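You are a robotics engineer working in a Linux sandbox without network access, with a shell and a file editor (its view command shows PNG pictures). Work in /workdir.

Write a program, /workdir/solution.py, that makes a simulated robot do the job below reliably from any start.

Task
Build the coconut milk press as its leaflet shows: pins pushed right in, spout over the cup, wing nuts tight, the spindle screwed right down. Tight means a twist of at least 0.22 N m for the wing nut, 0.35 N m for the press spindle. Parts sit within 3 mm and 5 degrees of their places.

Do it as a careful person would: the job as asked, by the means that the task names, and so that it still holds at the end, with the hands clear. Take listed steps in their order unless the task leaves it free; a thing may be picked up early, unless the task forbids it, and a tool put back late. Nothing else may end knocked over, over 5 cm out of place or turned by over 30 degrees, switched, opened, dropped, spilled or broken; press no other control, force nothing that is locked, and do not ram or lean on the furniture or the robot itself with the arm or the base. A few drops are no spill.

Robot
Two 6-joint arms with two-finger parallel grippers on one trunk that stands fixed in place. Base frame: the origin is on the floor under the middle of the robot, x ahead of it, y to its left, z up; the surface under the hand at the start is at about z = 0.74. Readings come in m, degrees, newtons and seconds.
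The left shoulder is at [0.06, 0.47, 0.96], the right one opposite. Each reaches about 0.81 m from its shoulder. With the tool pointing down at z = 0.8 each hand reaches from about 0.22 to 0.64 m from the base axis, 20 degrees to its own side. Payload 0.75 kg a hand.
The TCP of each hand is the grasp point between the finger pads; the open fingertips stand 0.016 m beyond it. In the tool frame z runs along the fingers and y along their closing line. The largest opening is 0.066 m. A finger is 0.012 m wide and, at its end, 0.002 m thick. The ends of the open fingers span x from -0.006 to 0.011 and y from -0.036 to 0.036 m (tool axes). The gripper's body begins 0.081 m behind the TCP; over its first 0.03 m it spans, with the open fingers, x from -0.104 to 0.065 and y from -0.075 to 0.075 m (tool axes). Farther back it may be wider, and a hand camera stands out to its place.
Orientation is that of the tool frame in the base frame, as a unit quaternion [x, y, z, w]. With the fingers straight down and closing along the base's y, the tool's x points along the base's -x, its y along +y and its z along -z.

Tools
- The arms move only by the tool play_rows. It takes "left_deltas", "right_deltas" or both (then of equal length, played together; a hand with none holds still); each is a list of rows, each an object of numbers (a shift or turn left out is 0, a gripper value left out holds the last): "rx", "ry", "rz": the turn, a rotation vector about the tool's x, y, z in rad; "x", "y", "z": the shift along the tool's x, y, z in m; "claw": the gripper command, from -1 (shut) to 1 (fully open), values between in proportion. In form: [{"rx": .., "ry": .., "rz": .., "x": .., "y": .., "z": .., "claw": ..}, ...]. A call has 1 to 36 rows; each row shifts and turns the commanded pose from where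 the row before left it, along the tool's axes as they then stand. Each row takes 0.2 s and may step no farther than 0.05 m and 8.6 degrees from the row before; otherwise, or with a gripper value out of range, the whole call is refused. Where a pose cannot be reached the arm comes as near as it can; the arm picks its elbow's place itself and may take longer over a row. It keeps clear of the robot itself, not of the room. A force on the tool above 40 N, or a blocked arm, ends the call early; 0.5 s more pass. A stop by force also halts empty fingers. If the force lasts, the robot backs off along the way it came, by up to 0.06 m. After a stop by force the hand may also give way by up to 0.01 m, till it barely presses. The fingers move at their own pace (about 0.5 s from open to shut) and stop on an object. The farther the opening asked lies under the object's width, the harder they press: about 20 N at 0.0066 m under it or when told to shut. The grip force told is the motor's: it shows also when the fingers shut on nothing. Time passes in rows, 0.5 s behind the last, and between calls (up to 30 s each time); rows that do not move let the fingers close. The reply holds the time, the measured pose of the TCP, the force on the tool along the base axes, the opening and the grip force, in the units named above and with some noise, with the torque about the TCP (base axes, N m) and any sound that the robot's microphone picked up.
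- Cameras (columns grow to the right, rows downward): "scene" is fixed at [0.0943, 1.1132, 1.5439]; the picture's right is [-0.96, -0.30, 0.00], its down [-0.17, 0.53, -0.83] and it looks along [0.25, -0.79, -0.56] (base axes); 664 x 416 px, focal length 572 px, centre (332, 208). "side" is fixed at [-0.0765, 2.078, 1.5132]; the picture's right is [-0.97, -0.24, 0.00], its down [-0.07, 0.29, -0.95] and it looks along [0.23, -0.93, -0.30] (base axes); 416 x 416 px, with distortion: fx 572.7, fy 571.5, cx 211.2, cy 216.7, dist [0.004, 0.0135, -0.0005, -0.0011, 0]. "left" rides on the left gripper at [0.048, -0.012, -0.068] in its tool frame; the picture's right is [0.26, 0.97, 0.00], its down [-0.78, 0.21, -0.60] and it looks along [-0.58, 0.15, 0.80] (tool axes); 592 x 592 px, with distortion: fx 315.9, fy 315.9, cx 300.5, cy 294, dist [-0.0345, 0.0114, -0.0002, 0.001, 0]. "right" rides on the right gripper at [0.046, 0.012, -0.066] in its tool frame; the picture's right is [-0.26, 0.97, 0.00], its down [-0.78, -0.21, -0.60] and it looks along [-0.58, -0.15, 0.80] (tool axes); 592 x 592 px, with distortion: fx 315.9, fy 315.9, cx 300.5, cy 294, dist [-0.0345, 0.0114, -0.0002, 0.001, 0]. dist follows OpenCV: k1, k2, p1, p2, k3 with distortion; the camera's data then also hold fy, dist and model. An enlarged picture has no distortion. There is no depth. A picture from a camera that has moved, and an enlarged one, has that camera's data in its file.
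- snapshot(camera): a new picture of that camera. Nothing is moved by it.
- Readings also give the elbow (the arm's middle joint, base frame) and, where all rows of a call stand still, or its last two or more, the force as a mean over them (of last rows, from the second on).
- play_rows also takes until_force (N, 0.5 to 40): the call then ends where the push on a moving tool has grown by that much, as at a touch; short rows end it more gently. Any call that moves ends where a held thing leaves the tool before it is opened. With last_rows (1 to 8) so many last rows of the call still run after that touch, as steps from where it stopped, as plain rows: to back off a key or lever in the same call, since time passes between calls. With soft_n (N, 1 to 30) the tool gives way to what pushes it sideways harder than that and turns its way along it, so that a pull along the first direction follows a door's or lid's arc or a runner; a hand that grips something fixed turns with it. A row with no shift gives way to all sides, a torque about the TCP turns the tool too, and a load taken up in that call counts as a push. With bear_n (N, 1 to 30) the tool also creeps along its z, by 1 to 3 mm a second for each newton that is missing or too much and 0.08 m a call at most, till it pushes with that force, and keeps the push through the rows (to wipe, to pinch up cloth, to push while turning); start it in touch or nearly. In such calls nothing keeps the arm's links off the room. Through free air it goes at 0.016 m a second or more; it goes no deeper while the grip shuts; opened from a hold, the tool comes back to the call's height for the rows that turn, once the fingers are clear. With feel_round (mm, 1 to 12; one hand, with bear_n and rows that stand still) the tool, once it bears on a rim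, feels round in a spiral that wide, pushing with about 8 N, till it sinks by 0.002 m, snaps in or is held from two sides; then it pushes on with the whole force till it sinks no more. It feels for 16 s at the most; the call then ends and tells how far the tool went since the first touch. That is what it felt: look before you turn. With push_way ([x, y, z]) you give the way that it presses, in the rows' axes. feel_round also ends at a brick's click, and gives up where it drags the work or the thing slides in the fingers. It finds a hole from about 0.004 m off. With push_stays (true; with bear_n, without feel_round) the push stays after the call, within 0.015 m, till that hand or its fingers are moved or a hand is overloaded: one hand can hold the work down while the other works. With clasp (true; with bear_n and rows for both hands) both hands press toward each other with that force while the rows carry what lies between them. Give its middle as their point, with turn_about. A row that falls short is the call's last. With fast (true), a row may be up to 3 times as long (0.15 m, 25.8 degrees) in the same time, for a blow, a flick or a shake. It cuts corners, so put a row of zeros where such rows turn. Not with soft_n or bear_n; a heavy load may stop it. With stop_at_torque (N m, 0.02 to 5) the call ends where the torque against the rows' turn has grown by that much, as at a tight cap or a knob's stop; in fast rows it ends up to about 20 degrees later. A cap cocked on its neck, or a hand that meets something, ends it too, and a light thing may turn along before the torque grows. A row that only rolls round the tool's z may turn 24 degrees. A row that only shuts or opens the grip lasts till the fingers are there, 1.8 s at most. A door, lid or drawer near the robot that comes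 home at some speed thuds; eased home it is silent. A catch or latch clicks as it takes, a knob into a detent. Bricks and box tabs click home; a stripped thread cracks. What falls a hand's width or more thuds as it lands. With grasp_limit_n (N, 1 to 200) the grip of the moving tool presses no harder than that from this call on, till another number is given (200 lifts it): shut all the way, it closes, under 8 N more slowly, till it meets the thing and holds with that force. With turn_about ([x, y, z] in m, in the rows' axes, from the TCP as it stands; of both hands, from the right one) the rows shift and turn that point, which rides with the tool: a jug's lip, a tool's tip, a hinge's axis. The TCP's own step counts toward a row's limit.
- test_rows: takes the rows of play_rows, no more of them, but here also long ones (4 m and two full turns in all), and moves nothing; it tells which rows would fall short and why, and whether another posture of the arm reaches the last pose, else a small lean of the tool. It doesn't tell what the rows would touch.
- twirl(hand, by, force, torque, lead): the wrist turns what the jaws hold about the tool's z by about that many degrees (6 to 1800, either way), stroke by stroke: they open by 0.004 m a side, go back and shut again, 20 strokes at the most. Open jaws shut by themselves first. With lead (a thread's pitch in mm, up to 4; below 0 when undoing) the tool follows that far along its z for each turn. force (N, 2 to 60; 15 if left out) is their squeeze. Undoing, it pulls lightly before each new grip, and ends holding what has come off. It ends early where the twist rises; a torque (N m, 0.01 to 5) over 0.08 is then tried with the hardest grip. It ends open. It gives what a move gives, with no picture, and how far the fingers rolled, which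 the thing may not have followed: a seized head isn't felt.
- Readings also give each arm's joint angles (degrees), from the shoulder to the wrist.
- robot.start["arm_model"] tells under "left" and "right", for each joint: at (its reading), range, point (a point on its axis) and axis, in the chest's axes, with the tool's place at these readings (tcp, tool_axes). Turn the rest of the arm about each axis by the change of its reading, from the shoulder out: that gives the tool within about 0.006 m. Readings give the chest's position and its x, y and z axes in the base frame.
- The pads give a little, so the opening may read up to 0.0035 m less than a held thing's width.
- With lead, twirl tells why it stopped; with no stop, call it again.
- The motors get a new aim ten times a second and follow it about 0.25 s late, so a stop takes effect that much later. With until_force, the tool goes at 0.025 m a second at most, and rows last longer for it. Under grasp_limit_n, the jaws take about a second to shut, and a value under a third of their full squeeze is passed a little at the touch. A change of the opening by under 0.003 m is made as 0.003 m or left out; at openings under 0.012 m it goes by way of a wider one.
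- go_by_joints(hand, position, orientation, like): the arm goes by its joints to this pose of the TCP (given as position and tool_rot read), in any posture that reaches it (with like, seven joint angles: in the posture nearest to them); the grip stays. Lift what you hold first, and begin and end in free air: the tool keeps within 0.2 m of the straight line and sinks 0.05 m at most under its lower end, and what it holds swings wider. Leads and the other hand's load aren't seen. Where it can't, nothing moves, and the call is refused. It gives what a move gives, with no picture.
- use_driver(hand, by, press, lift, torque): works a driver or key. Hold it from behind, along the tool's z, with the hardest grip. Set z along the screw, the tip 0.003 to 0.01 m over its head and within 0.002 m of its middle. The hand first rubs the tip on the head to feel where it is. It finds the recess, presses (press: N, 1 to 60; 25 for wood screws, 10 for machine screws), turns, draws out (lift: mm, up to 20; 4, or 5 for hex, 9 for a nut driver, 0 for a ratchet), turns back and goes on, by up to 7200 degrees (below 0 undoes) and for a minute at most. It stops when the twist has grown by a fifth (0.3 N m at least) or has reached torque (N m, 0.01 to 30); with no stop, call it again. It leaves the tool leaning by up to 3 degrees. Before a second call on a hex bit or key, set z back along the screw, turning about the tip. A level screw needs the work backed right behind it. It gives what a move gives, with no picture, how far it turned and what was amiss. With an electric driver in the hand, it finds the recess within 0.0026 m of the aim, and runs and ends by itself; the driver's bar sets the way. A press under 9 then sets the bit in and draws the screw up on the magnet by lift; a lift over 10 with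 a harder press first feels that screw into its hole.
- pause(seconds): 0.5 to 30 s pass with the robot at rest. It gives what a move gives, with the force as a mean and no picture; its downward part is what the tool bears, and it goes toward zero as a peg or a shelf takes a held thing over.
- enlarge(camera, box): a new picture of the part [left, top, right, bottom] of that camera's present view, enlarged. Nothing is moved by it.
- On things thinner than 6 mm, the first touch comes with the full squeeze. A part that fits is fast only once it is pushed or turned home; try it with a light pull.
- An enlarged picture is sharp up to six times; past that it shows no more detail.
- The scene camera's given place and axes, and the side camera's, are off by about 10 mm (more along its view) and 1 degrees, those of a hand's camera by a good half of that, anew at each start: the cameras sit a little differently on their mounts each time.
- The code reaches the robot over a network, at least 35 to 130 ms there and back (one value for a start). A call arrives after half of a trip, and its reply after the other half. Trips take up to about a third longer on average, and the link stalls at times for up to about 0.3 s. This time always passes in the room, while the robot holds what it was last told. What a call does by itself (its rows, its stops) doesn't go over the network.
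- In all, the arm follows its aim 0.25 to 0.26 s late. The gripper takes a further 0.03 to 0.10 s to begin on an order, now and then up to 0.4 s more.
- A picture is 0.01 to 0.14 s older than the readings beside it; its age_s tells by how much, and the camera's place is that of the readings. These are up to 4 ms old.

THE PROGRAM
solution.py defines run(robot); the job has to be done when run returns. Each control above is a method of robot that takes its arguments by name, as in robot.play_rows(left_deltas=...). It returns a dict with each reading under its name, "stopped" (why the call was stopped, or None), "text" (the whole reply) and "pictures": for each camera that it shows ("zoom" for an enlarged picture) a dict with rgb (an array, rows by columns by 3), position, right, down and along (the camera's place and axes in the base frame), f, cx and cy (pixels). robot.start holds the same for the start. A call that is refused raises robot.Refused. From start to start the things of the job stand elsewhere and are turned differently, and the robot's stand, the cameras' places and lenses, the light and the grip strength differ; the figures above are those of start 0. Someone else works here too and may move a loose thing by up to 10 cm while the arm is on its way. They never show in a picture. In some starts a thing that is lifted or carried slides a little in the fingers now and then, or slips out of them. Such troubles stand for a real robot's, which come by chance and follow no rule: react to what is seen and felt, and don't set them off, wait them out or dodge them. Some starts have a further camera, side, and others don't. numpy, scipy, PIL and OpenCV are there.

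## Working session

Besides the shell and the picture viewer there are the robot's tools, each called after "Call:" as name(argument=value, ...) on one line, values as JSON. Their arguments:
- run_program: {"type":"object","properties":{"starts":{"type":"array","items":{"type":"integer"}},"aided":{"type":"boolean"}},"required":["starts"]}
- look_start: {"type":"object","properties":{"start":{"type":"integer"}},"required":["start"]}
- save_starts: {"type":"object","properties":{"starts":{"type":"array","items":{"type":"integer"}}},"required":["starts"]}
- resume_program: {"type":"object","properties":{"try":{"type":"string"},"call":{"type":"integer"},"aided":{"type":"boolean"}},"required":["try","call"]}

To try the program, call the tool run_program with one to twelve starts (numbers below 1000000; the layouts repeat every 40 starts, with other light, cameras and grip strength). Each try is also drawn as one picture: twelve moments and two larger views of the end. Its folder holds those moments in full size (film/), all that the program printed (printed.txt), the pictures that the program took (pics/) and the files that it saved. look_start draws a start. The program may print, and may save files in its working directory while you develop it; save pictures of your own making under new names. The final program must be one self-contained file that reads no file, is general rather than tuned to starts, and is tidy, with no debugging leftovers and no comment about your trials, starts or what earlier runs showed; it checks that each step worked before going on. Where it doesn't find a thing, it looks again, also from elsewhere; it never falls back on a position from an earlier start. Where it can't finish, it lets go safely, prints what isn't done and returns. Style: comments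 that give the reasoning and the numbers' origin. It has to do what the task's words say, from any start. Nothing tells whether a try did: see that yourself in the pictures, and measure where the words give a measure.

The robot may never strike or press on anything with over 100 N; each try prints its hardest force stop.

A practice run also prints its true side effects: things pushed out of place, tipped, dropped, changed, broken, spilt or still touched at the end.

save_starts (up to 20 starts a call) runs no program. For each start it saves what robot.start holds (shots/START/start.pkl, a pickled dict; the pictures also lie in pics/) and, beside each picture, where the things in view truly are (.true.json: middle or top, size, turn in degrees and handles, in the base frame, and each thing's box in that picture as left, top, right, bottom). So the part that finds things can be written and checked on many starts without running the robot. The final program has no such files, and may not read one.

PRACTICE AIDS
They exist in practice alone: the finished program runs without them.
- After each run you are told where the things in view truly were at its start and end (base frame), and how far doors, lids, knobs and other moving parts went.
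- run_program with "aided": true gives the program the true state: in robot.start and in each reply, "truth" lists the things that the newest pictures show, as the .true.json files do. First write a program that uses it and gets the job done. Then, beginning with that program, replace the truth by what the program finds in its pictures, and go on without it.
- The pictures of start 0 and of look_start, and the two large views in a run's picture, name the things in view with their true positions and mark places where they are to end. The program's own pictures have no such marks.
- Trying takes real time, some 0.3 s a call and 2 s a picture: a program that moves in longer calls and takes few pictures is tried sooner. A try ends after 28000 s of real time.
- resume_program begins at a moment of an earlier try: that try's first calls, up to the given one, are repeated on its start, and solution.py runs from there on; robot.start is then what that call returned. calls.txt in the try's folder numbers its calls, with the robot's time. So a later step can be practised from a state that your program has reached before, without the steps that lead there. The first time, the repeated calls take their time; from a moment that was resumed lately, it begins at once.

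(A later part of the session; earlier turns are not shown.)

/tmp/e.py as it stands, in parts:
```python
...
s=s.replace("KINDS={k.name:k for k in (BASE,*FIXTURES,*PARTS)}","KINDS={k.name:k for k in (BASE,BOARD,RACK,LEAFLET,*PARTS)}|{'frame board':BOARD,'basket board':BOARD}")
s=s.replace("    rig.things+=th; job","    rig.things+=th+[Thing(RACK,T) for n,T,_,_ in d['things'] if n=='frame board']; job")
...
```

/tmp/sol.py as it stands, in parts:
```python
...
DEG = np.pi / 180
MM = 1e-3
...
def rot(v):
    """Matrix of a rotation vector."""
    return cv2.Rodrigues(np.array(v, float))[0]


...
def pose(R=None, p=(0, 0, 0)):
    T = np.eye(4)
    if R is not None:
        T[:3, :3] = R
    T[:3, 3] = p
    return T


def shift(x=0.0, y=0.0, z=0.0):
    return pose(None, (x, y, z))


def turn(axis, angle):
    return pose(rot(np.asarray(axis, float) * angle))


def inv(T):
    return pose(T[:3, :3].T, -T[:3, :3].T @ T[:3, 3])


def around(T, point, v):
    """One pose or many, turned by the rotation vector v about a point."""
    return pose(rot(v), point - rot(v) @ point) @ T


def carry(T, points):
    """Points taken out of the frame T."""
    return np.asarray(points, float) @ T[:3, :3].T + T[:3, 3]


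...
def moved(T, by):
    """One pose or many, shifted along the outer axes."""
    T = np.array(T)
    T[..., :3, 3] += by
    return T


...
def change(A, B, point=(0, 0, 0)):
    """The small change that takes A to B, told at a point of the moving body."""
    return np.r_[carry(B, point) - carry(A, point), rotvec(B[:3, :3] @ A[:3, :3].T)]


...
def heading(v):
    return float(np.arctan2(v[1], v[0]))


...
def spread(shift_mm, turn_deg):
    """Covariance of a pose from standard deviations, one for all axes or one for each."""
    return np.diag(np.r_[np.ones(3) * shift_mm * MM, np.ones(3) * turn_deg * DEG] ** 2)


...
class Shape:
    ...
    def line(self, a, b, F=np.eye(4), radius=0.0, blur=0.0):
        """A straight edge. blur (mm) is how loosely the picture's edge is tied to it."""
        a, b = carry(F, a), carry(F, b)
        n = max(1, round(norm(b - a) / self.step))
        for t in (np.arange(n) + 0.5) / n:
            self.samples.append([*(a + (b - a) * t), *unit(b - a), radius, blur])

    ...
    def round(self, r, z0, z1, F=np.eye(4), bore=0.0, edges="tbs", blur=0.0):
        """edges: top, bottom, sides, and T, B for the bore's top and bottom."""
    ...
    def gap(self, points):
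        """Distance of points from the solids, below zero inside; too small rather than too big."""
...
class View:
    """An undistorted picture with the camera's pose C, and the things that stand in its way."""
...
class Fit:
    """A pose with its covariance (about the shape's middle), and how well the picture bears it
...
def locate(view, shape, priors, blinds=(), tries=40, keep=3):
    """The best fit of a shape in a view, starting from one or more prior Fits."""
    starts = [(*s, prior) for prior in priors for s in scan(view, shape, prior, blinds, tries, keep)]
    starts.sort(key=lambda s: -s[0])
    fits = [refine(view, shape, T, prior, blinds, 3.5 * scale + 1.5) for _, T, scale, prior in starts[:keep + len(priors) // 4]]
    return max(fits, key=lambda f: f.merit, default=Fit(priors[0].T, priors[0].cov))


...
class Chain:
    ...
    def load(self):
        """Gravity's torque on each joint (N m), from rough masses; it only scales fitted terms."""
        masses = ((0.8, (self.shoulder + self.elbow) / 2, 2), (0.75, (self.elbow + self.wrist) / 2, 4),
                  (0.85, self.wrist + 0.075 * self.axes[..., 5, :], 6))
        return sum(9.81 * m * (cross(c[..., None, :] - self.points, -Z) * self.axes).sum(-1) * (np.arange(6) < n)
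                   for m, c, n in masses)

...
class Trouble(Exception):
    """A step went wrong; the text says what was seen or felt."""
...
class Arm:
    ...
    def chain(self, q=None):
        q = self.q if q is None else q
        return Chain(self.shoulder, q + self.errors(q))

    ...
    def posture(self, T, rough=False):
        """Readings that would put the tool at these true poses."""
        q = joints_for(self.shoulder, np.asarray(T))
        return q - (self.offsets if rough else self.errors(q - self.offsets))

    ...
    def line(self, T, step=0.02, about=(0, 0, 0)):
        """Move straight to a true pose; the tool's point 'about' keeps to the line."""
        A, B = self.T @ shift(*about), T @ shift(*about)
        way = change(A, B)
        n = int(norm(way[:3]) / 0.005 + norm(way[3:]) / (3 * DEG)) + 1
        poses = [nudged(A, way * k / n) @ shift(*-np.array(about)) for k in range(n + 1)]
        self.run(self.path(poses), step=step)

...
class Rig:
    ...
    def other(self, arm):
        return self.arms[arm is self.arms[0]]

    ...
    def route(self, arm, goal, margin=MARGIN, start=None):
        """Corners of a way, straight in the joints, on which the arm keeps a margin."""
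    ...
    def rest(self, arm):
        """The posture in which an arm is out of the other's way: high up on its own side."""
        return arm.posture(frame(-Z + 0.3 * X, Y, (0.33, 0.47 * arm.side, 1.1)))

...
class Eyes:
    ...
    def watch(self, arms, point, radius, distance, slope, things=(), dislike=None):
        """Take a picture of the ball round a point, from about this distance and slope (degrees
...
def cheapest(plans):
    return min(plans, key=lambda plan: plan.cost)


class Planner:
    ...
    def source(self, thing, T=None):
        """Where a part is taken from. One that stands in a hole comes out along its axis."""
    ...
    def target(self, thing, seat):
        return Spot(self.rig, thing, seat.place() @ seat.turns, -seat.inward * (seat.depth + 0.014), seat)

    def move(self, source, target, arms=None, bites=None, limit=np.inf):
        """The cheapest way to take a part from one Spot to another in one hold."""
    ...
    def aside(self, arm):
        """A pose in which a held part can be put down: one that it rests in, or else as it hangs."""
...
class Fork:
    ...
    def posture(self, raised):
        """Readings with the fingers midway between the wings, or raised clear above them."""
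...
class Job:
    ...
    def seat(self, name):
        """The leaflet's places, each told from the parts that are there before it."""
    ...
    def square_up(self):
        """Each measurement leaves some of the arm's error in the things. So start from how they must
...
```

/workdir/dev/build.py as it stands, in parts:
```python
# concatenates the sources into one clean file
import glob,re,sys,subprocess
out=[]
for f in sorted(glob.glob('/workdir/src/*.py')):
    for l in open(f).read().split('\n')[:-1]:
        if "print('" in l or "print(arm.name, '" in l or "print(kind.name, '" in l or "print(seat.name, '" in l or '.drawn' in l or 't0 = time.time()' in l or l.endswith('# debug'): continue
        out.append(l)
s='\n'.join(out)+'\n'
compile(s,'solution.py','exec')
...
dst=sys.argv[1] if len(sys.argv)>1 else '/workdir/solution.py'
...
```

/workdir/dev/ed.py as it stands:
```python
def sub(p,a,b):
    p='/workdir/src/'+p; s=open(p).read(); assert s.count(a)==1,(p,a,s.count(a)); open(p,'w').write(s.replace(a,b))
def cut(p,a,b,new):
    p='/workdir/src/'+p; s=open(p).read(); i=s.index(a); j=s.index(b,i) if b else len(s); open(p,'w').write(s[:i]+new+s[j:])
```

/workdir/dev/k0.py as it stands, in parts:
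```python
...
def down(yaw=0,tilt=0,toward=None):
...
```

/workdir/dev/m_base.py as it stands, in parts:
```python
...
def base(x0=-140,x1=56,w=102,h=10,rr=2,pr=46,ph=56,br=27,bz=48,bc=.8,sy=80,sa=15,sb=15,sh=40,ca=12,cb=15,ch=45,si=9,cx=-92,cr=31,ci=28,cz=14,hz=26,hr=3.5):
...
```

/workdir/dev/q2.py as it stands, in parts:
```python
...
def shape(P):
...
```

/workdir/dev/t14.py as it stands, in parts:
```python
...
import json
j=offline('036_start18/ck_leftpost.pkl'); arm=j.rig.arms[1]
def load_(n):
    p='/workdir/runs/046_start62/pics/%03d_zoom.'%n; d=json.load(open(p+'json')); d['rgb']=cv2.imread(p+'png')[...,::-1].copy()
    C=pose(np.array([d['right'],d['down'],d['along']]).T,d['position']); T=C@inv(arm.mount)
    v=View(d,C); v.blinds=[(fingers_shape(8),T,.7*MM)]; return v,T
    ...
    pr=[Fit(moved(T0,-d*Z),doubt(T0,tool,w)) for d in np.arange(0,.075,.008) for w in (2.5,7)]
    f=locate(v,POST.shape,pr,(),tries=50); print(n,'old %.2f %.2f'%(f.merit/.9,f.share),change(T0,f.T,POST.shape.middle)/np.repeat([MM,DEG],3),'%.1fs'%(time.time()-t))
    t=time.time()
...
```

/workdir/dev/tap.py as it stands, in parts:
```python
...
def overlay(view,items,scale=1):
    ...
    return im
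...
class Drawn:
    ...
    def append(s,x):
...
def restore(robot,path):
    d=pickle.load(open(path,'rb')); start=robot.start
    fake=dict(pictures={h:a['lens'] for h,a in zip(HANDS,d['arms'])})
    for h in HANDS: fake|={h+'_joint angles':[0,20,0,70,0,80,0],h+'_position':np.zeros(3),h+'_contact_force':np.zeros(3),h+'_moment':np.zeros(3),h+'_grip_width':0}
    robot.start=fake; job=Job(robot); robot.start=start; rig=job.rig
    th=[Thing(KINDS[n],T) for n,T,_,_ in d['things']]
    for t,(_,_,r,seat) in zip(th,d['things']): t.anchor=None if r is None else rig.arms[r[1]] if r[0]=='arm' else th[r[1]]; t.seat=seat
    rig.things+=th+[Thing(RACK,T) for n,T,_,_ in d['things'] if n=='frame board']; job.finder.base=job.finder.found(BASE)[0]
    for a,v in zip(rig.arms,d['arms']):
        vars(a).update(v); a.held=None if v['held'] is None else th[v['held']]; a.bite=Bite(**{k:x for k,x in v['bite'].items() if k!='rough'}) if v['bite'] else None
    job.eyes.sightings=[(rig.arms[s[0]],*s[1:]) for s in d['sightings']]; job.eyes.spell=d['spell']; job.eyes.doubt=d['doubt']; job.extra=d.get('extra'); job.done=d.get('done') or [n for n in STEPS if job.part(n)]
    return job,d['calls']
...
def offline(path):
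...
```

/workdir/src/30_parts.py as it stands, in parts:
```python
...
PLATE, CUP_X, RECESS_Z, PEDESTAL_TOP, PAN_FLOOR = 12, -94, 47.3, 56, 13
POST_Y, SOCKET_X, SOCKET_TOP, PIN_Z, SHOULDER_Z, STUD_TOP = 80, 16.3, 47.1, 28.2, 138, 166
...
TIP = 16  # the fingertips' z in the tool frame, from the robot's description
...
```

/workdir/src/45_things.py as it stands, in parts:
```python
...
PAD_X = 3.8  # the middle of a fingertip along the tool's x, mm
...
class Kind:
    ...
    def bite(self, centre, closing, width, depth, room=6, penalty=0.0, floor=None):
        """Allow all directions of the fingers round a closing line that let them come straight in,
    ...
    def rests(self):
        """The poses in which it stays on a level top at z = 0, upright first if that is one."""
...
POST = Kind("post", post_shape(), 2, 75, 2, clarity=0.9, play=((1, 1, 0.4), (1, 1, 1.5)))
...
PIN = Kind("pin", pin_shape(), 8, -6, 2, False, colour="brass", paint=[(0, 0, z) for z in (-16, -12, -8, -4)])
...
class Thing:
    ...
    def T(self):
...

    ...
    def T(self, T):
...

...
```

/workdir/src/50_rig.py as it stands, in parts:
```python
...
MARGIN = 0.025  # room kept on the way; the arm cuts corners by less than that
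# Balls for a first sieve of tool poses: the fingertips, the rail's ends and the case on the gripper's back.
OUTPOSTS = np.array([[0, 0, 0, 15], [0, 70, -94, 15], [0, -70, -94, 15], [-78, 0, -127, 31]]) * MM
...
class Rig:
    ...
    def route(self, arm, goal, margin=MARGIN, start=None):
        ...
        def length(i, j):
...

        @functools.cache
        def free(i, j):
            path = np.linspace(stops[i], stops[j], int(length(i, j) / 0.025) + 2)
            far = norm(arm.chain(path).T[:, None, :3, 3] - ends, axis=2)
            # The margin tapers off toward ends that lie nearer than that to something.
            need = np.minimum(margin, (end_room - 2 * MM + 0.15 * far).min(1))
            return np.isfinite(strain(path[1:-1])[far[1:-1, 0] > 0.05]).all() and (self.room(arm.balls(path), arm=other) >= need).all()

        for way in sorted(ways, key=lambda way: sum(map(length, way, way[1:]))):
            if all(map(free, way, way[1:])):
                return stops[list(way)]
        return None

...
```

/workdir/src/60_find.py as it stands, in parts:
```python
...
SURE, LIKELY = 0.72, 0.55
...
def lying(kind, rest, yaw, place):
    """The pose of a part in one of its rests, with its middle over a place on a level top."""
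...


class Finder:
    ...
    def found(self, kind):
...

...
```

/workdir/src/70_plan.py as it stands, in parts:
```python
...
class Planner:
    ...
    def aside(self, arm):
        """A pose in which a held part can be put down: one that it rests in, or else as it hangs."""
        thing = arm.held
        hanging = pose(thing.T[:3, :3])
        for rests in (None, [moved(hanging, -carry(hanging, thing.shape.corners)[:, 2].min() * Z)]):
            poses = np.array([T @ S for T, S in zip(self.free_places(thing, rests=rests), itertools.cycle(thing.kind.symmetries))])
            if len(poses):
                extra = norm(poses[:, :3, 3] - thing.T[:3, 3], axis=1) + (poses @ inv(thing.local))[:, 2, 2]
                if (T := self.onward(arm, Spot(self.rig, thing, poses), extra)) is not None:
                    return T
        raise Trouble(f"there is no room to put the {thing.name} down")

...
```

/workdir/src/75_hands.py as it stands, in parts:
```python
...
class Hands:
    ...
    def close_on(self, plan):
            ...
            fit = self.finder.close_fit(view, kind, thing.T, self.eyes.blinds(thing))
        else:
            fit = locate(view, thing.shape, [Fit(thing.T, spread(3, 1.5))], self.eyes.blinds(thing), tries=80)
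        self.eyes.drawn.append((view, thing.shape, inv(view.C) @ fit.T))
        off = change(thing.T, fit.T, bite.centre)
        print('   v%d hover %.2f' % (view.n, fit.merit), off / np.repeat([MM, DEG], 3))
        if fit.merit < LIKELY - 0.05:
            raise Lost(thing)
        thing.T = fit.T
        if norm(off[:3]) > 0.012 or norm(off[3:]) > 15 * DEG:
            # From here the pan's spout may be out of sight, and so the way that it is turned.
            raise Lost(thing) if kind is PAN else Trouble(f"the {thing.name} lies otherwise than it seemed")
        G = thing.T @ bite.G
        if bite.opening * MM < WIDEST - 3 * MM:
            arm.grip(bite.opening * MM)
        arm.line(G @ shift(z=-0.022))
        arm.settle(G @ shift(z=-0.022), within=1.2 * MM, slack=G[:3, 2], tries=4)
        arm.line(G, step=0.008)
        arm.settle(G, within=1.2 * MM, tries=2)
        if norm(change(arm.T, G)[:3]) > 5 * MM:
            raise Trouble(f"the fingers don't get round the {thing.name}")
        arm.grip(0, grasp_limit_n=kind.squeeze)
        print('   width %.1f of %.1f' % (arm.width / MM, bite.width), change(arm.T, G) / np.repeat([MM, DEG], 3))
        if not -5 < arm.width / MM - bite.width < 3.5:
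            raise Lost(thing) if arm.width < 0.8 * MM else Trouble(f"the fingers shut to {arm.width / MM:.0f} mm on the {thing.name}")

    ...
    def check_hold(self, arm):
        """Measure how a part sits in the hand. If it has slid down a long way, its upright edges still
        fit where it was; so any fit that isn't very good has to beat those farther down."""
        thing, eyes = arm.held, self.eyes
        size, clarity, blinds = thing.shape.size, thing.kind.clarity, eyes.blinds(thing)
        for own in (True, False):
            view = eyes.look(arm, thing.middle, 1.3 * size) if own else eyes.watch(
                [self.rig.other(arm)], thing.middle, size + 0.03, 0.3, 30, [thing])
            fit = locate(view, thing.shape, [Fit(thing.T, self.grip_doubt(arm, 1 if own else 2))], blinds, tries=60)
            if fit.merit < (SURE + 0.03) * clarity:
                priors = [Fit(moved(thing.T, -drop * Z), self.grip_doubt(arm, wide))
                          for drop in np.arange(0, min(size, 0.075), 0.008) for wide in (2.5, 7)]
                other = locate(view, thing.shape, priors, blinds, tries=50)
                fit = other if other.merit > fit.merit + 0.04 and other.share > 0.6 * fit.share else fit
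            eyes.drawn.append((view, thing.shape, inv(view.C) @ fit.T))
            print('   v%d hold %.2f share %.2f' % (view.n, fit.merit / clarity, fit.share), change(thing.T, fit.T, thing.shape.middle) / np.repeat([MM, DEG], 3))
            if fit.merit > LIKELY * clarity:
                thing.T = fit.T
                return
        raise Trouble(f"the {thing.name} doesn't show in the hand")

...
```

View /workdir/v/s4.png

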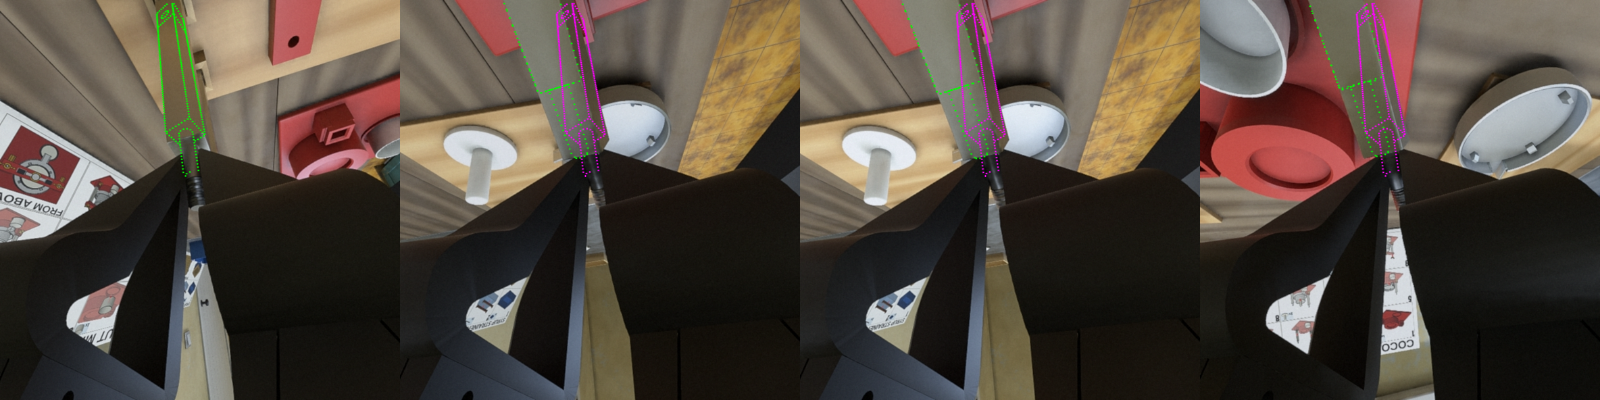

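```bash
cd /workdir/dev; export OMP_NUM_THREADS=1 OPENBLAS_NUM_THREADS=1; python - <<'E'
from ed import *
sub('75_hands.py','''        fit where it was; so any fit that isn't very good has to beat those farther down."""
        thing, eyes = arm.held, self.eyes
        size, clarity, blinds = thing.shape.size, thing.kind.clarity, eyes.blinds(thing)
''','''        fit where it was; so any fit that isn't very good has to beat those farther down."""
        thing, eyes = arm.held, self.eyes
        size, clarity, blinds = thing.shape.size, thing.kind.clarity, eyes.blinds(thing)
        pads, slide = carry(arm.T, np.array([PAD_X, 0, TIP - 4]) * MM), min(size, 0.075)
        if thing.kind is POST and arm.width < 10.5 * MM:  # its bar is 16 mm thick, so it has slid down to the 8 mm stud
            thing.T = thing.T @ shift(z=min(carry(inv(thing.T), pads)[2] - (SHOULDER_Z + 4) * MM, 0))
            slide = (STUD_TOP - SHOULDER_Z) * MM
''')
sub('75_hands.py','''for drop in np.arange(0, min(size, 0.075), 0.008) for wide in (2.5, 7)]''','''for drop in np.arange(0, slide, 0.008) for wide in (2.5, 7)]''')
sub('75_hands.py','''                thing.T = fit.T
                return
        raise Trouble(f"the {thing.name} doesn't show in the hand")
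''','''                thing.T = fit.T
                return
        # A knock may have swung it far round the closing line. Then its way has to be planned anew.
        swung = [around(moved(thing.T, -drop * Z), pads, arm.T[:3, 1] * a * DEG) @ turn(Z, twist * DEG)
                 for a in range(-75, 76, 15) for drop in (0, slide / 3) for twist in ((0, 30, -30) if thing.kind is POST else (0,))]
        fit = locate(view, thing.shape, [Fit(T, spread(4, 8)) for T in swung], blinds, tries=40)
        print('   swung %.2f share %.2f' % (fit.merit / clarity, fit.share), change(thing.T, fit.T, thing.shape.middle) / np.repeat([MM, DEG], 3))
        if fit.merit > (LIKELY + 0.05) * clarity and fit.share > 0.5 and thing.shape.gap(carry(inv(fit.T), pads[None]))[0] < 8 * MM:
            thing.T = fit.T
            raise Trouble(f"the {thing.name} has swung in the hand")
        raise Trouble(f"the {thing.name} doesn't show in the hand")
''')
sub('50_rig.py','''        for way in sorted(ways, key=lambda way: sum(map(length, way, way[1:]))):
''','''        brink = np.zeros((len(stops), len(stops)))
        if arm.held:  # a way that takes the part toward the table's near edge counts as much longer
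            between = np.nan_to_num(np.linspace(stops[:, None], stops[None], 6))
            x = (arm.chain(between).T @ arm.held.local @ shift(*arm.held.shape.middle))[..., 0, 3]
            brink = 25 * np.maximum(min(WELL_IN, x[0, 0, 0], x[0, 1, 1]) - x, 0).max(0)

        for way in sorted(ways, key=lambda way: sum(length(i, j) + brink[i, j] for i, j in zip(way, way[1:]))):
''')
sub('50_rig.py','''# Balls for a first sieve''','''WELL_IN = 0.34  # x at which a part is some 10 cm in from the table's near edge
# Balls for a first sieve''')
sub('70_plan.py','''        """A pose in which a held part can be put down: one that it rests in, or else as it hangs."""''','''        """A pose in which a held part can be put down: one that it rests in, or else as it hangs.
        It may topple, so it is best put where it has room for that on the table."""''')
sub('70_plan.py','''(poses @ inv(thing.local))[:, 2, 2]
''','''(poses @ inv(thing.local))[:, 2, 2]
                extra += 15 * np.maximum(WELL_IN + thing.shape.size - (poses @ shift(*thing.shape.middle))[:, 0, 3], 0)
''')
E
cat > t15.py <<'E'
from tap import *
import json
j=offline('036_start18/ck_leftpost.pkl'); L,R=j.rig.arms
def load_(n,arm):
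    p='/workdir/runs/046_start62/pics/%03d_zoom.'%n; d=json.load(open(p+'json')); d['rgb']=cv2.imread(p+'png')[...,::-1].copy()
    C=pose(np.array([d['right'],d['down'],d['along']]).T,d['position']); return View(d,C),C@inv(arm.told_mount)
_,t0=load_(254,R); pad=carry(t0,np.array([PAD_X,0,TIP-4])*MM); loc=inv(t0)@pose(rot(-92*DEG*Z),pad-.142*Z); ims=[]
for a,b in ((257,259),(261,264),(266,268)):
    _,tool=load_(a,R); v,_=load_(b,L); T0=tool@loc; pads=carry(tool,np.array([PAD_X,0,TIP-4])*MM); v.blinds=[]
    t=time.time()
    sw=[around(moved(T0,-d*Z),pads,tool[:3,1]*s*DEG)@turn(Z,w*DEG) for s in range(-75,76,15) for d in (0,.009) for w in (0,30,-30)]
    f=locate(v,POST.shape,[Fit(T,spread(10,8)) for T in sw],(),tries=80); print(b,'%.2f %.2f'%(f.merit/.9,f.share),change(T0,f.T,POST.shape.middle)/np.repeat([MM,DEG],3),POST.shape.gap(carry(inv(f.T),pads[None]))[0]/MM,'%.1fs'%(time.time()-t))
    ims.append(overlay(v,[(POST.shape,f.T),(POST.shape,T0)]))
cv2.imwrite('/workdir/v/s5.png',np.hstack([cv2.resize(i,(450,450)) for i in ims]))
E
timeout 100 python t15.py; cat mock.py | head -50; ls ../runs/043_start4[0-9]/ck_rightpost.pkl
```

```text
259 0.49 1.00 [-14.96 -48.6   33.11 -51.    -1.26   0.33] 9.023632385234578 0.5s
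264 0.38 1.00 [-10.35 -53.45  29.58 -48.25  -5.01  -8.45] 6.333209629017629 0.5s
268 0.79 1.00 [-35.49  -3.85  18.77 -22.81  35.68   2.04] 9.380115652687385 0.6s
# minimal stand-in robot: ideal arms, checks row limits
import load; load.sources(globals(),'40')
import sys; sys.path.append('/workdir'); from tr import start
class Mock:
    class Refused(Exception): pass
    def __init__(s,n):
        s.start=start(n); s.sh={h:np.array([.06,.47*(1 if h=='left' else -1),.96]) for h in HANDS}; s.sg={h:np.array([k,1,1,k,1,k]) for h,k in zip(HANDS,(-1,1))}
        s.q={h:np.array(s.start[h+'_joint angles'])[[0,1,3,4,5,6]]*DEG*s.sg[h] for h in HANDS}; s.w={h:.066 for h in HANDS}; s.t=0; s.calls=0
    def reply(s):
        r=dict(stopped=None,text='',time_s=s.t); s.calls+=1
        for h in HANDS:
            r[h+'_joint angles']=np.insert(s.q[h]*s.sg[h]/DEG,2,0); r[h+'_position']=Chain(s.sh[h],s.q[h]).T[:3,3]; r[h+'_contact_force']=r[h+'_moment']=np.zeros(3); r[h+'_grip_width']=s.w[h]
        return r
    def goto(s,h,T):
        o=joints_for(s.sh[h],T); q=o; assert np.isfinite(q).all(); s.q[h]=q
    def play_rows(s,**k):
        for h in HANDS:
            rows=k.get(h+'_deltas',[]); assert len(rows)<=36
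            for r in rows:
                v=np.array([r.get(x,0) for x in('x','y','z','rx','ry','rz')]); assert norm(v[:3])<=.05 and norm(v[3:])<=(8.6 if v[:5].any() else 24)*DEG
                s.goto(h,Chain(s.sh[h],s.q[h]).T@pose(rot(v[3:]),v[:3])); s.t+=.2
                if 'claw' in r: s.w[h]=.033*(r['claw']+1)
        s.t+=.6; return s.reply()
    def go_by_joints(s,hand,position,orientation,like=None):
        o=np.array(orientation); s.goto(hand,pose(rot(unit(o[:3])*2*np.arctan2(norm(o[:3]),o[3])),position)); return s.reply()
    def enlarge(s,camera,box):
        assert 0<=box[0]<box[2]<=592 and 0<=box[1]<box[3]<=592,box
        r=s.reply(); r['pictures']={'zoom':s.start['pictures'][camera]}; return r
    def pause(s,seconds): s.t+=seconds; return s.reply()
if __name__=='__main__':
    import runpy, os; os.chdir('/tmp'); m=Mock(0); runpy.run_path('/workdir/solution.py')['run'](m); print(m.t,m.calls)
../runs/043_start40/ck_rightpost.pkl
../runs/043_start41/ck_rightpost.pkl
../runs/043_start43/ck_rightpost.pkl
../runs/043_start44/ck_rightpost.pkl
../runs/043_start45/ck_rightpost.pkl
../runs/043_start46/ck_rightpost.pkl
../runs/043_start47/ck_rightpost.pkl
../runs/043_start49/ck_rightpost.pkl
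```

View /workdir/v/s5.png

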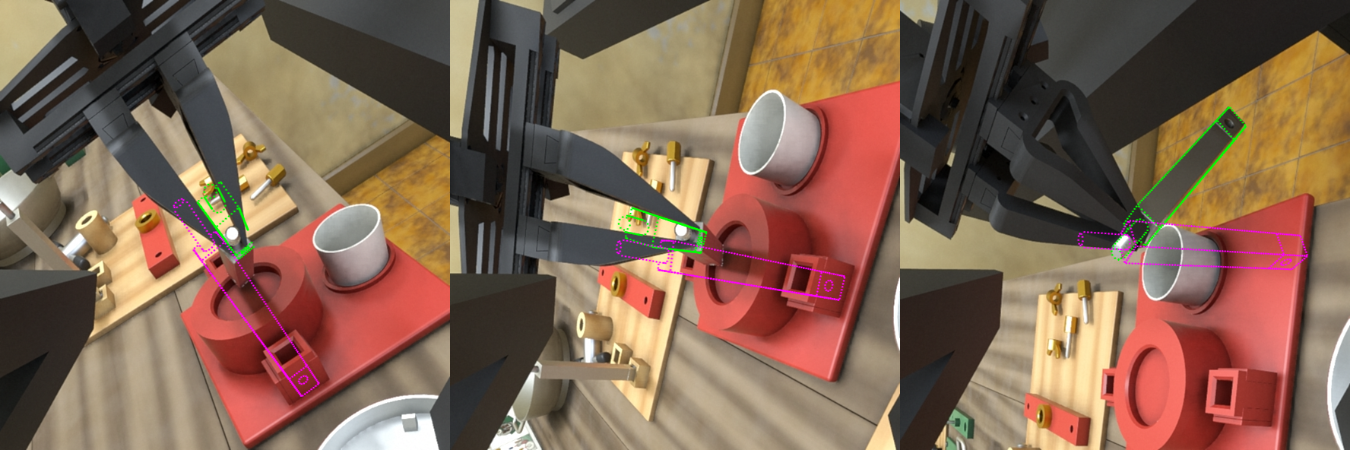

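```bash
cd /workdir/dev; export OMP_NUM_THREADS=1 OPENBLAS_NUM_THREADS=1; python - <<'E'
from ed import *
sub('75_hands.py','''        # A knock may have swung it far round the closing line. Then its way has to be planned anew.
        swung = [around(moved(thing.T, -drop * Z), pads, arm.T[:3, 1] * a * DEG) @ turn(Z, twist * DEG)
                 for a in range(-75, 76, 15) for drop in (0, slide / 3) for twist in ((0, 30, -30) if thing.kind is POST else (0,))]
        fit = locate(view, thing.shape, [Fit(T, spread(4, 8)) for T in swung], blinds, tries=40)
''','''        # A knock may have swung it far round the closing line, which shows best from along that line.
        closing, twists = arm.T[:3, 1], (0, 30, -30) if thing.kind is POST else (0,)
        view = eyes.watch([self.rig.other(arm)], thing.middle, 1.4 * size + 0.03, 0.33, 30, [thing],
                          lambda _, q, toward: 4 - 4 * np.abs(toward @ closing))
        swung = [around(moved(thing.T, -drop * Z), pads, closing * a * DEG) @ turn(Z, twist * DEG)
                 for a in range(-75, 76, 15) for drop in (0, slide / 3) for twist in twists]
        fit = locate(view, thing.shape, [Fit(T, spread(5, 8)) for T in swung], blinds, tries=60)
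''')
sub('75_hands.py','''pads[None]))[0] < 8 * MM:
            thing.T = fit.T
            raise Trouble(f"the {thing.name} has swung in the hand")''','''pads[None]))[0] < 0.01:
            thing.T = fit.T
            raise Trouble(f"the {thing.name} has swung in the hand")  # so its way is planned anew''')
E
cat > t16.py <<'E'
from tap import *
import sys
def hold(j,plan):
    arm,th=plan.arm,plan.source.thing; th.T=plan.start; q=arm.posture(moved(th.T@plan.bite.G,plan.source.out))
    j.rig.robot.q[arm.name]=q; arm.q=q; arm.aim=arm.chain(q).T if hasattr(arm,'aim') and np.shape(arm.aim)==(4,4) else q
    th.anchor,th.local=arm,inv(plan.bite.G); arm.held,arm.bite=th,plan.bite; arm.width=plan.bite.width*MM
    return arm,th
for run in sys.argv[1:]:
  for ck,name in (('tow','cup'),('cup','left post'),('rightpost','left pin'),('rightpin','pan')):
    try: j=offline(f'{run}/ck_{ck}.pkl')
    except Exception as e: print(run,ck,'none'); continue
    j.square_up(); s=j.seat(name); loose=[t for t in j.finder.found(s.kind) if not t.seat]
    for a in j.rig.arms: a.q=j.rig.rest(a); j.rig.robot.q[a.name]=a.q.copy()
    if name=='left pin':
        t=loose[0]; t.T=lying(PIN,PIN.rests[1] if len(PIN.rests)>1 else PIN.rests[0],heading(j.finder.base.T[:3,0])+0.3,carry(j.finder.base.T,np.array([-85,-70,PLATE])*MM))
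        for r in PIN.rests:
            if abs(r[2,2])<.5: t.T=lying(PIN,r,0,carry(j.finder.base.T,np.array([-85,-70,PLATE])*MM)); break
        best=min((j.planner.move(j.planner.source(t,around(t.T,t.middle,Z*a)),j.planner.target(t,s)) for a in np.arange(6)*1.05),key=lambda p:p.cost); plan=best
    else: plan=cheapest(j.planner.move(j.planner.source(t),j.planner.target(t,s)) for t in loose)
    if not plan.arm: print(run,name,'no direct'); continue
    arm,th=hold(j,plan); goal=arm.posture(moved(plan.end,-s.inward*(s.depth+.014))@plan.bite.G); out=[]
    import tap
    for w in (0,.34):
        j.rig.route.__func__.__globals__['WELL_IN']=w; t0=time.time(); c=j.rig.route(arm,goal)
        if c is None: out.append(None); continue
        P=(arm.chain(np.vstack([np.linspace(a,b,12) for a,b in zip(c,c[1:])])).T@th.local@shift(*th.shape.middle))[:,:3,3]
        out.append('ends %.2f %.2f minx %.3f maxz %.3f n%d %.1fs'%(P[0,0],P[-1,0],P[:,0].min(),P[:,2].max(),len(c),time.time()-t0))
    t0=time.time()
    try: A=carry(j.planner.aside(arm),th.shape.middle).round(2)
    except Trouble as e: A=e
    print(run[-2:],name,arm.name,out,'aside',A,'%.1fs'%(time.time()-t0))
    if run==sys.argv[1]:
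        arm.width=.008 if name=='left post' else arm.width
        try: j.hands.check_hold(arm)
        except Trouble as e: print('  ->',e)
E
(timeout 250 python t16.py 043_start40 043_start41 043_start43 > /tmp/o1 2>&1 &); timeout 250 python t16.py 043_start45 043_start46 043_start47 2>&1 | cut -c1-200 | tail -40; sleep 8; cut -c1-200 /tmp/o1 | tail -40
```

```text
45 cup left ['ends 0.54 0.29 minx 0.282 maxz 0.868 n4 0.2s', 'ends 0.54 0.29 minx 0.287 maxz 0.921 n4 0.6s'] aside [0.51 0.27 0.77] 0.5s
Traceback (most recent call last):
  File "/workdir/dev/t16.py", line 34, in <module>
    try: j.hands.check_hold(arm)
         ~~~~~~~~~~~~~~~~~~^^^^^
  File "/workdir/src/75_hands.py", line 85, in check_hold
    print('   v%d hold %.2f share %.2f' % (view.n, fit.merit / clarity, fit.share), change(thing.T, fit.T, thing.shape.middle) / np.repeat([MM, DEG], 3))
                                           ^^^^^^
AttributeError: 'View' object has no attribute 'n'
40 cup left ['ends 0.45 0.30 minx 0.274 maxz 0.879 n4 0.3s', 'ends 0.45 0.30 minx 0.274 maxz 0.879 n4 2.5s'] aside [0.44 0.44 0.77] 0.4s
Traceback (most recent call last):
  File "/workdir/dev/t16.py", line 34, in <module>
    try: j.hands.check_hold(arm)
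         ~~~~~~~~~~~~~~~~~~^^^^^
  File "/workdir/src/75_hands.py", line 85, in check_hold
    print('   v%d hold %.2f share %.2f' % (view.n, fit.merit / clarity, fit.share), change(thing.T, fit.T, thing.shape.middle) / np.repeat([MM, DEG], 3))
                                           ^^^^^^
AttributeError: 'View' object has no attribute 'n'
```

```bash
cd /workdir/dev; export OMP_NUM_THREADS=1 OPENBLAS_NUM_THREADS=1; sed -i 's/^import sys$/import sys; View.n=0/' t16.py; (timeout 250 python t16.py 043_start40 043_start41 043_start43 > /tmp/o1 2>&1 &); timeout 250 python t16.py 043_start45 043_start46 043_start47 2>&1 | cut -c1-200 | grep -v " hold " | tail -40; sleep 8; cut -c1-200 /tmp/o1 | grep -v " hold " | tail -40
```

```text
45 cup left ['ends 0.54 0.29 minx 0.282 maxz 0.868 n4 0.2s', 'ends 0.54 0.29 minx 0.287 maxz 0.921 n4 0.6s'] aside [0.51 0.27 0.77] 0.5s
   swung 0.00 share 0.00 [-1.36  0.    2.38  0.02 75.   -0.12]
  -> the cup doesn't show in the hand
45 left post right ['ends 0.56 0.39 minx 0.391 maxz 1.056 n4 0.4s', 'ends 0.56 0.39 minx 0.391 maxz 1.056 n4 0.4s'] aside [ 0.54 -0.27  0.83] 1.6s
Traceback (most recent call last):
  File "/workdir/dev/t16.py", line 34, in <module>
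    try: j.hands.check_hold(arm)
         ~~~~~~~~~~~~~~~~~~^^^^^
  File "/workdir/src/75_hands.py", line 76, in check_hold
    view = eyes.look(arm, thing.middle, 1.3 * size) if own else eyes.watch(
                                                                ~~~~~~~~~~^
  File "/workdir/src/55_eyes.py", line 94, in watch
    rig.travel(arm, q, make_way=False)
    ~~~~~~~~~~^^^^^^^^^^^^^^^^^^^^^^^^
  File "/workdir/src/50_rig.py", line 146, in travel
    self.cross_over(arm, goal, make_way)
    ~~~~~~~~~~~~~~~^^^^^^^^^^^^^^^^^^^^^
  File "/workdir/src/50_rig.py", line 168, in cross_over
    arm.run(*(np.linspace(a, b, 30) for a, b in zip(corners, corners[1:])), step=step)
    ~~~~~~~^^^^^^^^^^^^^^^^^^^^^^^^^^^^^^^^^^^^^^^^^^^^^^^^^^^^^^^^^^^^^^^^^^^^^^^^^^^
  File "/workdir/src/40_arm.py", line 255, in run
    self.play(self.rows(self.lead(np.vstack([self.paced(path, step) for path in paths]))))
    ~~~~~~~~~^^^^^^^^^^^^^^^^^^^^^^^^^^^^^^^^^^^^^^^^^^^^^^^^^^^^^^^^^^^^^^^^^^^^^^^^^^^^^
  File "/workdir/src/40_arm.py", line 198, in play
    reply = self.rig.call("play_rows", **{f"{self.name}_deltas": rows[i:i + 36]}, **options)
  File "/workdir/src/50_rig.py", line 25, in call
    reply = getattr(self.robot, method)(**arguments)
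  File "/workdir/dev/mock.py", line 21, in play_rows
    s.goto(h,Chain(s.sh[h],s.q[h]).T@pose(rot(v[3:]),v[:3])); s.t+=.2
    ~~~~~~^^^^^^^^^^^^^^^^^^^^^^^^^^^^^^^^^^^^^^^^^^^^^^^^^^
  File "/workdir/dev/mock.py", line 15, in goto
    o=joints_for(s.sh[h],T); q=o; assert np.isfinite(q).all(); s.q[h]=q
                                         ~~~~~~~~~~~~~~~~~~^^
AssertionError
40 cup left ['ends 0.45 0.30 minx 0.274 maxz 0.879 n4 0.3s', 'ends 0.45 0.30 minx 0.274 maxz 0.879 n4 2.7s'] aside [0.44 0.44 0.77] 0.5s
   swung 0.00 share 0.00 [-1.37  1.37  1.47 53.04 53.03 -0.07]
  -> the cup doesn't show in the hand
40 left post right ['ends 0.57 0.40 minx 0.397 maxz 1.056 n4 0.5s', 'ends 0.57 0.40 minx 0.397 maxz 1.056 n4 0.4s'] aside [ 0.42 -0.18  0.76] 0.8s
Traceback (most recent call last):
  File "/workdir/dev/t16.py", line 34, in <module>
    try: j.hands.check_hold(arm)
         ~~~~~~~~~~~~~~~~~~^^^^^
  File "/workdir/src/75_hands.py", line 91, in check_hold
    view = eyes.watch([self.rig.other(arm)], thing.middle, 1.4 * size + 0.03, 0.33, 30, [thing],
  File "/workdir/src/55_eyes.py", line 94, in watch
    rig.travel(arm, q, make_way=False)
    ~~~~~~~~~~^^^^^^^^^^^^^^^^^^^^^^^^
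  File "/workdir/src/50_rig.py", line 146, in travel
    self.cross_over(arm, goal, make_way)
    ~~~~~~~~~~~~~~~^^^^^^^^^^^^^^^^^^^^^
  File "/workdir/src/50_rig.py", line 168, in cross_over
    arm.run(*(np.linspace(a, b, 30) for a, b in zip(corners, corners[1:])), step=step)
    ~~~~~~~^^^^^^^^^^^^^^^^^^^^^^^^^^^^^^^^^^^^^^^^^^^^^^^^^^^^^^^^^^^^^^^^^^^^^^^^^^^
  File "/workdir/src/40_arm.py", line 255, in run
    self.play(self.rows(self.lead(np.vstack([self.paced(path, step) for path in paths]))))
    ~~~~~~~~~^^^^^^^^^^^^^^^^^^^^^^^^^^^^^^^^^^^^^^^^^^^^^^^^^^^^^^^^^^^^^^^^^^^^^^^^^^^^^
  File "/workdir/src/40_arm.py", line 198, in play
    reply = self.rig.call("play_rows", **{f"{self.name}_deltas": rows[i:i + 36]}, **options)
  File "/workdir/src/50_rig.py", line 25, in call
    reply = getattr(self.robot, method)(**arguments)
  File "/workdir/dev/mock.py", line 21, in play_rows
    s.goto(h,Chain(s.sh[h],s.q[h]).T@pose(rot(v[3:]),v[:3])); s.t+=.2
    ~~~~~~^^^^^^^^^^^^^^^^^^^^^^^^^^^^^^^^^^^^^^^^^^^^^^^^^^
  File "/workdir/dev/mock.py", line 15, in goto
    o=joints_for(s.sh[h],T); q=o; assert np.isfinite(q).all(); s.q[h]=q
                                         ~~~~~~~~~~~~~~~~~~^^
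AssertionError
```

```bash
cd /workdir/dev; export OMP_NUM_THREADS=1 OPENBLAS_NUM_THREADS=1; sed -i 's/a.q=j.rig.rest(a); j.rig.robot.q\[a.name\]=a.q.copy()/a.q=j.rig.rest(a); j.rig.robot.q[a.name]=a.q.copy(); a.aim=Chain(a.shoulder,a.q).T if np.shape(a.aim)==(4,4) else a.q.copy()/; s/arm.aim=arm.chain(q).T if/arm.aim=Chain(arm.shoulder,q).T if/' t16.py; (timeout 250 python t16.py 043_start40 043_start41 043_start43 > /tmp/o1 2>&1 &); timeout 250 python t16.py 043_start45 043_start46 043_start47 2>&1 | cut -c1-200 | grep -v " hold " | tail -24; sleep 8; cut -c1-200 /tmp/o1 | grep -v " hold " | tail -24
```

```text
45 cup left ['ends 0.54 0.29 minx 0.282 maxz 0.868 n4 0.2s', 'ends 0.54 0.29 minx 0.287 maxz 0.921 n4 0.5s'] aside [0.51 0.27 0.77] 0.5s
   swung 0.18 share 0.98 [-25.18  -1.76 -14.46   4.11  42.55  -1.76]
  -> the cup doesn't show in the hand
45 left post right ['ends 0.56 0.39 minx 0.391 maxz 1.056 n4 0.3s', 'ends 0.56 0.39 minx 0.391 maxz 1.056 n4 0.3s'] aside [ 0.54 -0.27  0.83] 1.7s
   swung 0.24 share 0.73 [24.32 52.73  9.17 43.23 -7.86 45.99]
  -> the post doesn't show in the hand
45 left pin left ['ends 0.29 0.34 minx 0.258 maxz 0.950 n4 0.5s', 'ends 0.29 0.34 minx 0.295 maxz 1.008 n4 0.1s'] aside [0.52 0.16 0.76] 0.4s
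   swung 0.22 share 0.88 [ -9.37  -1.43  17.19 -82.06   5.38   7.67]
  -> the pin doesn't show in the hand
45 pan left [None, None] aside [0.42 0.2  0.76] 0.7s
   swung 0.38 share 0.65 [ -2.11  -8.43 -21.99  -8.08  -3.5    3.71]
  -> the pan doesn't show in the hand
46 cup left ['ends 0.38 0.29 minx 0.269 maxz 0.927 n4 0.2s', 'ends 0.38 0.29 minx 0.269 maxz 0.927 n4 2.0s'] aside [0.39 0.47 0.77] 0.4s
46 left post right ['ends 0.59 0.38 minx 0.385 maxz 1.056 n4 0.3s', 'ends 0.59 0.38 minx 0.385 maxz 1.056 n4 0.3s'] aside [0.51 0.03 0.75] 0.7s
46 left pin left ['ends 0.30 0.33 minx 0.192 maxz 1.029 n4 1.7s', 'ends 0.30 0.33 minx 0.300 maxz 1.082 n5 0.9s'] aside [0.41 0.19 0.75] 0.4s
46 pan left [None, None] aside [0.42 0.35 0.76] 0.8s
47 cup left ['ends 0.27 0.30 minx 0.237 maxz 0.879 n3 0.1s', 'ends 0.27 0.30 minx 0.271 maxz 0.879 n3 0.4s'] aside [0.38 0.44 0.77] 0.4s
47 left post right ['ends 0.51 0.39 minx 0.388 maxz 1.056 n4 0.3s', 'ends 0.51 0.39 minx 0.388 maxz 1.056 n4 0.3s'] aside [0.48 0.02 0.82] 1.7s
47 left pin left ['ends 0.30 0.33 minx 0.198 maxz 1.029 n4 1.8s', 'ends 0.30 0.33 minx 0.258 maxz 0.934 n4 0.9s'] aside [0.52 0.2  0.75] 0.4s
47 pan left [None, None] aside [0.42 0.33 0.76] 0.8s
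40 cup left ['ends 0.45 0.30 minx 0.274 maxz 0.879 n4 0.3s', 'ends 0.45 0.30 minx 0.274 maxz 0.879 n4 2.3s'] aside [0.44 0.44 0.77] 0.4s
   swung 0.28 share 0.85 [ 2.94 -0.85  6.04 67.07 62.39 -2.59]
  -> the cup doesn't show in the hand
40 left post right ['ends 0.57 0.40 minx 0.397 maxz 1.056 n4 0.4s', 'ends 0.57 0.40 minx 0.397 maxz 1.056 n4 0.4s'] aside [ 0.42 -0.18  0.76] 0.7s
   swung 0.50 share 0.76 [ -0.93 -62.77  46.23 -71.14  13.17   8.54]
  -> the post doesn't show in the hand
40 left pin left ['ends 0.31 0.34 minx 0.206 maxz 1.029 n4 1.7s', 'ends 0.31 0.34 minx 0.266 maxz 0.933 n4 0.8s'] aside [0.49 0.18 0.75] 0.4s
   swung 0.27 share 0.97 [  4.05  -7.43 -16.48  11.18  -4.53   8.12]
  -> the pin doesn't show in the hand
40 pan left [None, None] aside [0.43 0.31 0.76] 0.7s
   swung 0.21 share 0.73 [  9.51   2.36  23.83 -77.53  19.79  -7.34]
  -> the pan doesn't show in the hand
41 cup left ['ends 0.33 0.29 minx 0.270 maxz 0.837 n4 0.2s', 'ends 0.33 0.29 minx 0.284 maxz 0.868 n4 0.8s'] aside [0.38 0.39 0.77] 0.4s
41 left post right ['ends 0.58 0.38 minx 0.385 maxz 1.056 n4 0.3s', 'ends 0.58 0.38 minx 0.385 maxz 1.056 n4 0.3s'] aside [0.48 0.   0.75] 0.7s
41 left pin left ['ends 0.31 0.33 minx 0.194 maxz 1.029 n4 1.9s', 'ends 0.31 0.33 minx 0.300 maxz 1.080 n5 1.0s'] aside [0.43 0.18 0.75] 0.5s
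41 pan left [None, None] aside [0.43 0.31 0.76] 0.7s
43 cup left ['ends 0.51 0.30 minx 0.291 maxz 0.870 n4 0.2s', 'ends 0.51 0.30 minx 0.291 maxz 0.870 n4 1.1s'] aside [0.51 0.26 0.77] 0.5s
43 left post right ['ends 0.56 0.39 minx 0.391 maxz 0.996 n4 0.2s', 'ends 0.56 0.39 minx 0.391 maxz 0.996 n4 0.3s'] aside [ 0.48 -0.05  0.82] 1.6s
43 left pin right ['ends 0.31 0.34 minx 0.230 maxz 1.008 n4 1.3s', 'ends 0.31 0.34 minx 0.291 maxz 0.918 n4 0.3s'] aside [ 0.4  -0.32  0.76] 0.5s
43 pan left [None, None] aside [0.42 0.38 0.76] 0.7s
```

```bash
cd /workdir; cp -r src /tmp/src_bak11; python dev/build.py; python -c "import solution"; diff /tmp/solution_045.py solution.py; cp solution.py /tmp/solution_047.py
```

```text
3068 lines
1269a1270
> WELL_IN = 0.34  # x at which a part is some 10 cm in from the table's near edge
1390c1391,1397
<         for way in sorted(ways, key=lambda way: sum(map(length, way, way[1:]))):
---
>         brink = np.zeros((len(stops), len(stops)))
>         if arm.held:  # a way that takes the part toward the table's near edge counts as much longer
>             between = np.nan_to_num(np.linspace(stops[:, None], stops[None], 6))
>             x = (arm.chain(between).T @ arm.held.local @ shift(*arm.held.shape.middle))[..., 0, 3]
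>             brink = 25 * np.maximum(min(WELL_IN, x[0, 0, 0], x[0, 1, 1]) - x, 0).max(0)
> 
>         for way in sorted(ways, key=lambda way: sum(length(i, j) + brink[i, j] for i, j in zip(way, way[1:]))):
2167c2174,2175
<         """A pose in which a held part can be put down: one that it rests in, or else as it hangs."""
---
>         """A pose in which a held part can be put down: one that it rests in, or else as it hangs.
>         It may topple, so it is best put where it has room for that on the table."""
2173a2182
>                 extra += 15 * np.maximum(WELL_IN + thing.shape.size - (poses @ shift(*thing.shape.middle))[:, 0, 3], 0)
2309a2319,2322
>         pads, slide = carry(arm.T, np.array([PAD_X, 0, TIP - 4]) * MM), min(size, 0.075)
>         if thing.kind is POST and arm.width < 10.5 * MM:  # its bar is 16 mm thick, so it has slid down to the 8 mm stud
>             thing.T = thing.T @ shift(z=min(carry(inv(thing.T), pads)[2] - (SHOULDER_Z + 4) * MM, 0))
>             slide = (STUD_TOP - SHOULDER_Z) * MM
2316c2329
<                           for drop in np.arange(0, min(size, 0.075), 0.008) for wide in (2.5, 7)]
---
>                           for drop in np.arange(0, slide, 0.008) for wide in (2.5, 7)]
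2321a2335,2344
>         # A knock may have swung it far round the closing line, which shows best from along that line.
>         closing, twists = arm.T[:3, 1], (0, 30, -30) if thing.kind is POST else (0,)
>         view = eyes.watch([self.rig.other(arm)], thing.middle, 1.4 * size + 0.03, 0.33, 30, [thing],
>                           lambda _, q, toward: 4 - 4 * np.abs(toward @ closing))
>         swung = [around(moved(thing.T, -drop * Z), pads, closing * a * DEG) @ turn(Z, twist * DEG)
>                  for a in range(-75, 76, 15) for drop in (0, slide / 3) for twist in twists]
>         fit = locate(view, thing.shape, [Fit(T, spread(5, 8)) for T in swung], blinds, tries=60)
>         if fit.merit > (LIKELY + 0.05) * clarity and fit.share > 0.5 and thing.shape.gap(carry(inv(fit.T), pads[None]))[0] < 0.01:
>             thing.T = fit.T
>             raise Trouble(f"the {thing.name} has swung in the hand")  # so its way is planned anew
```

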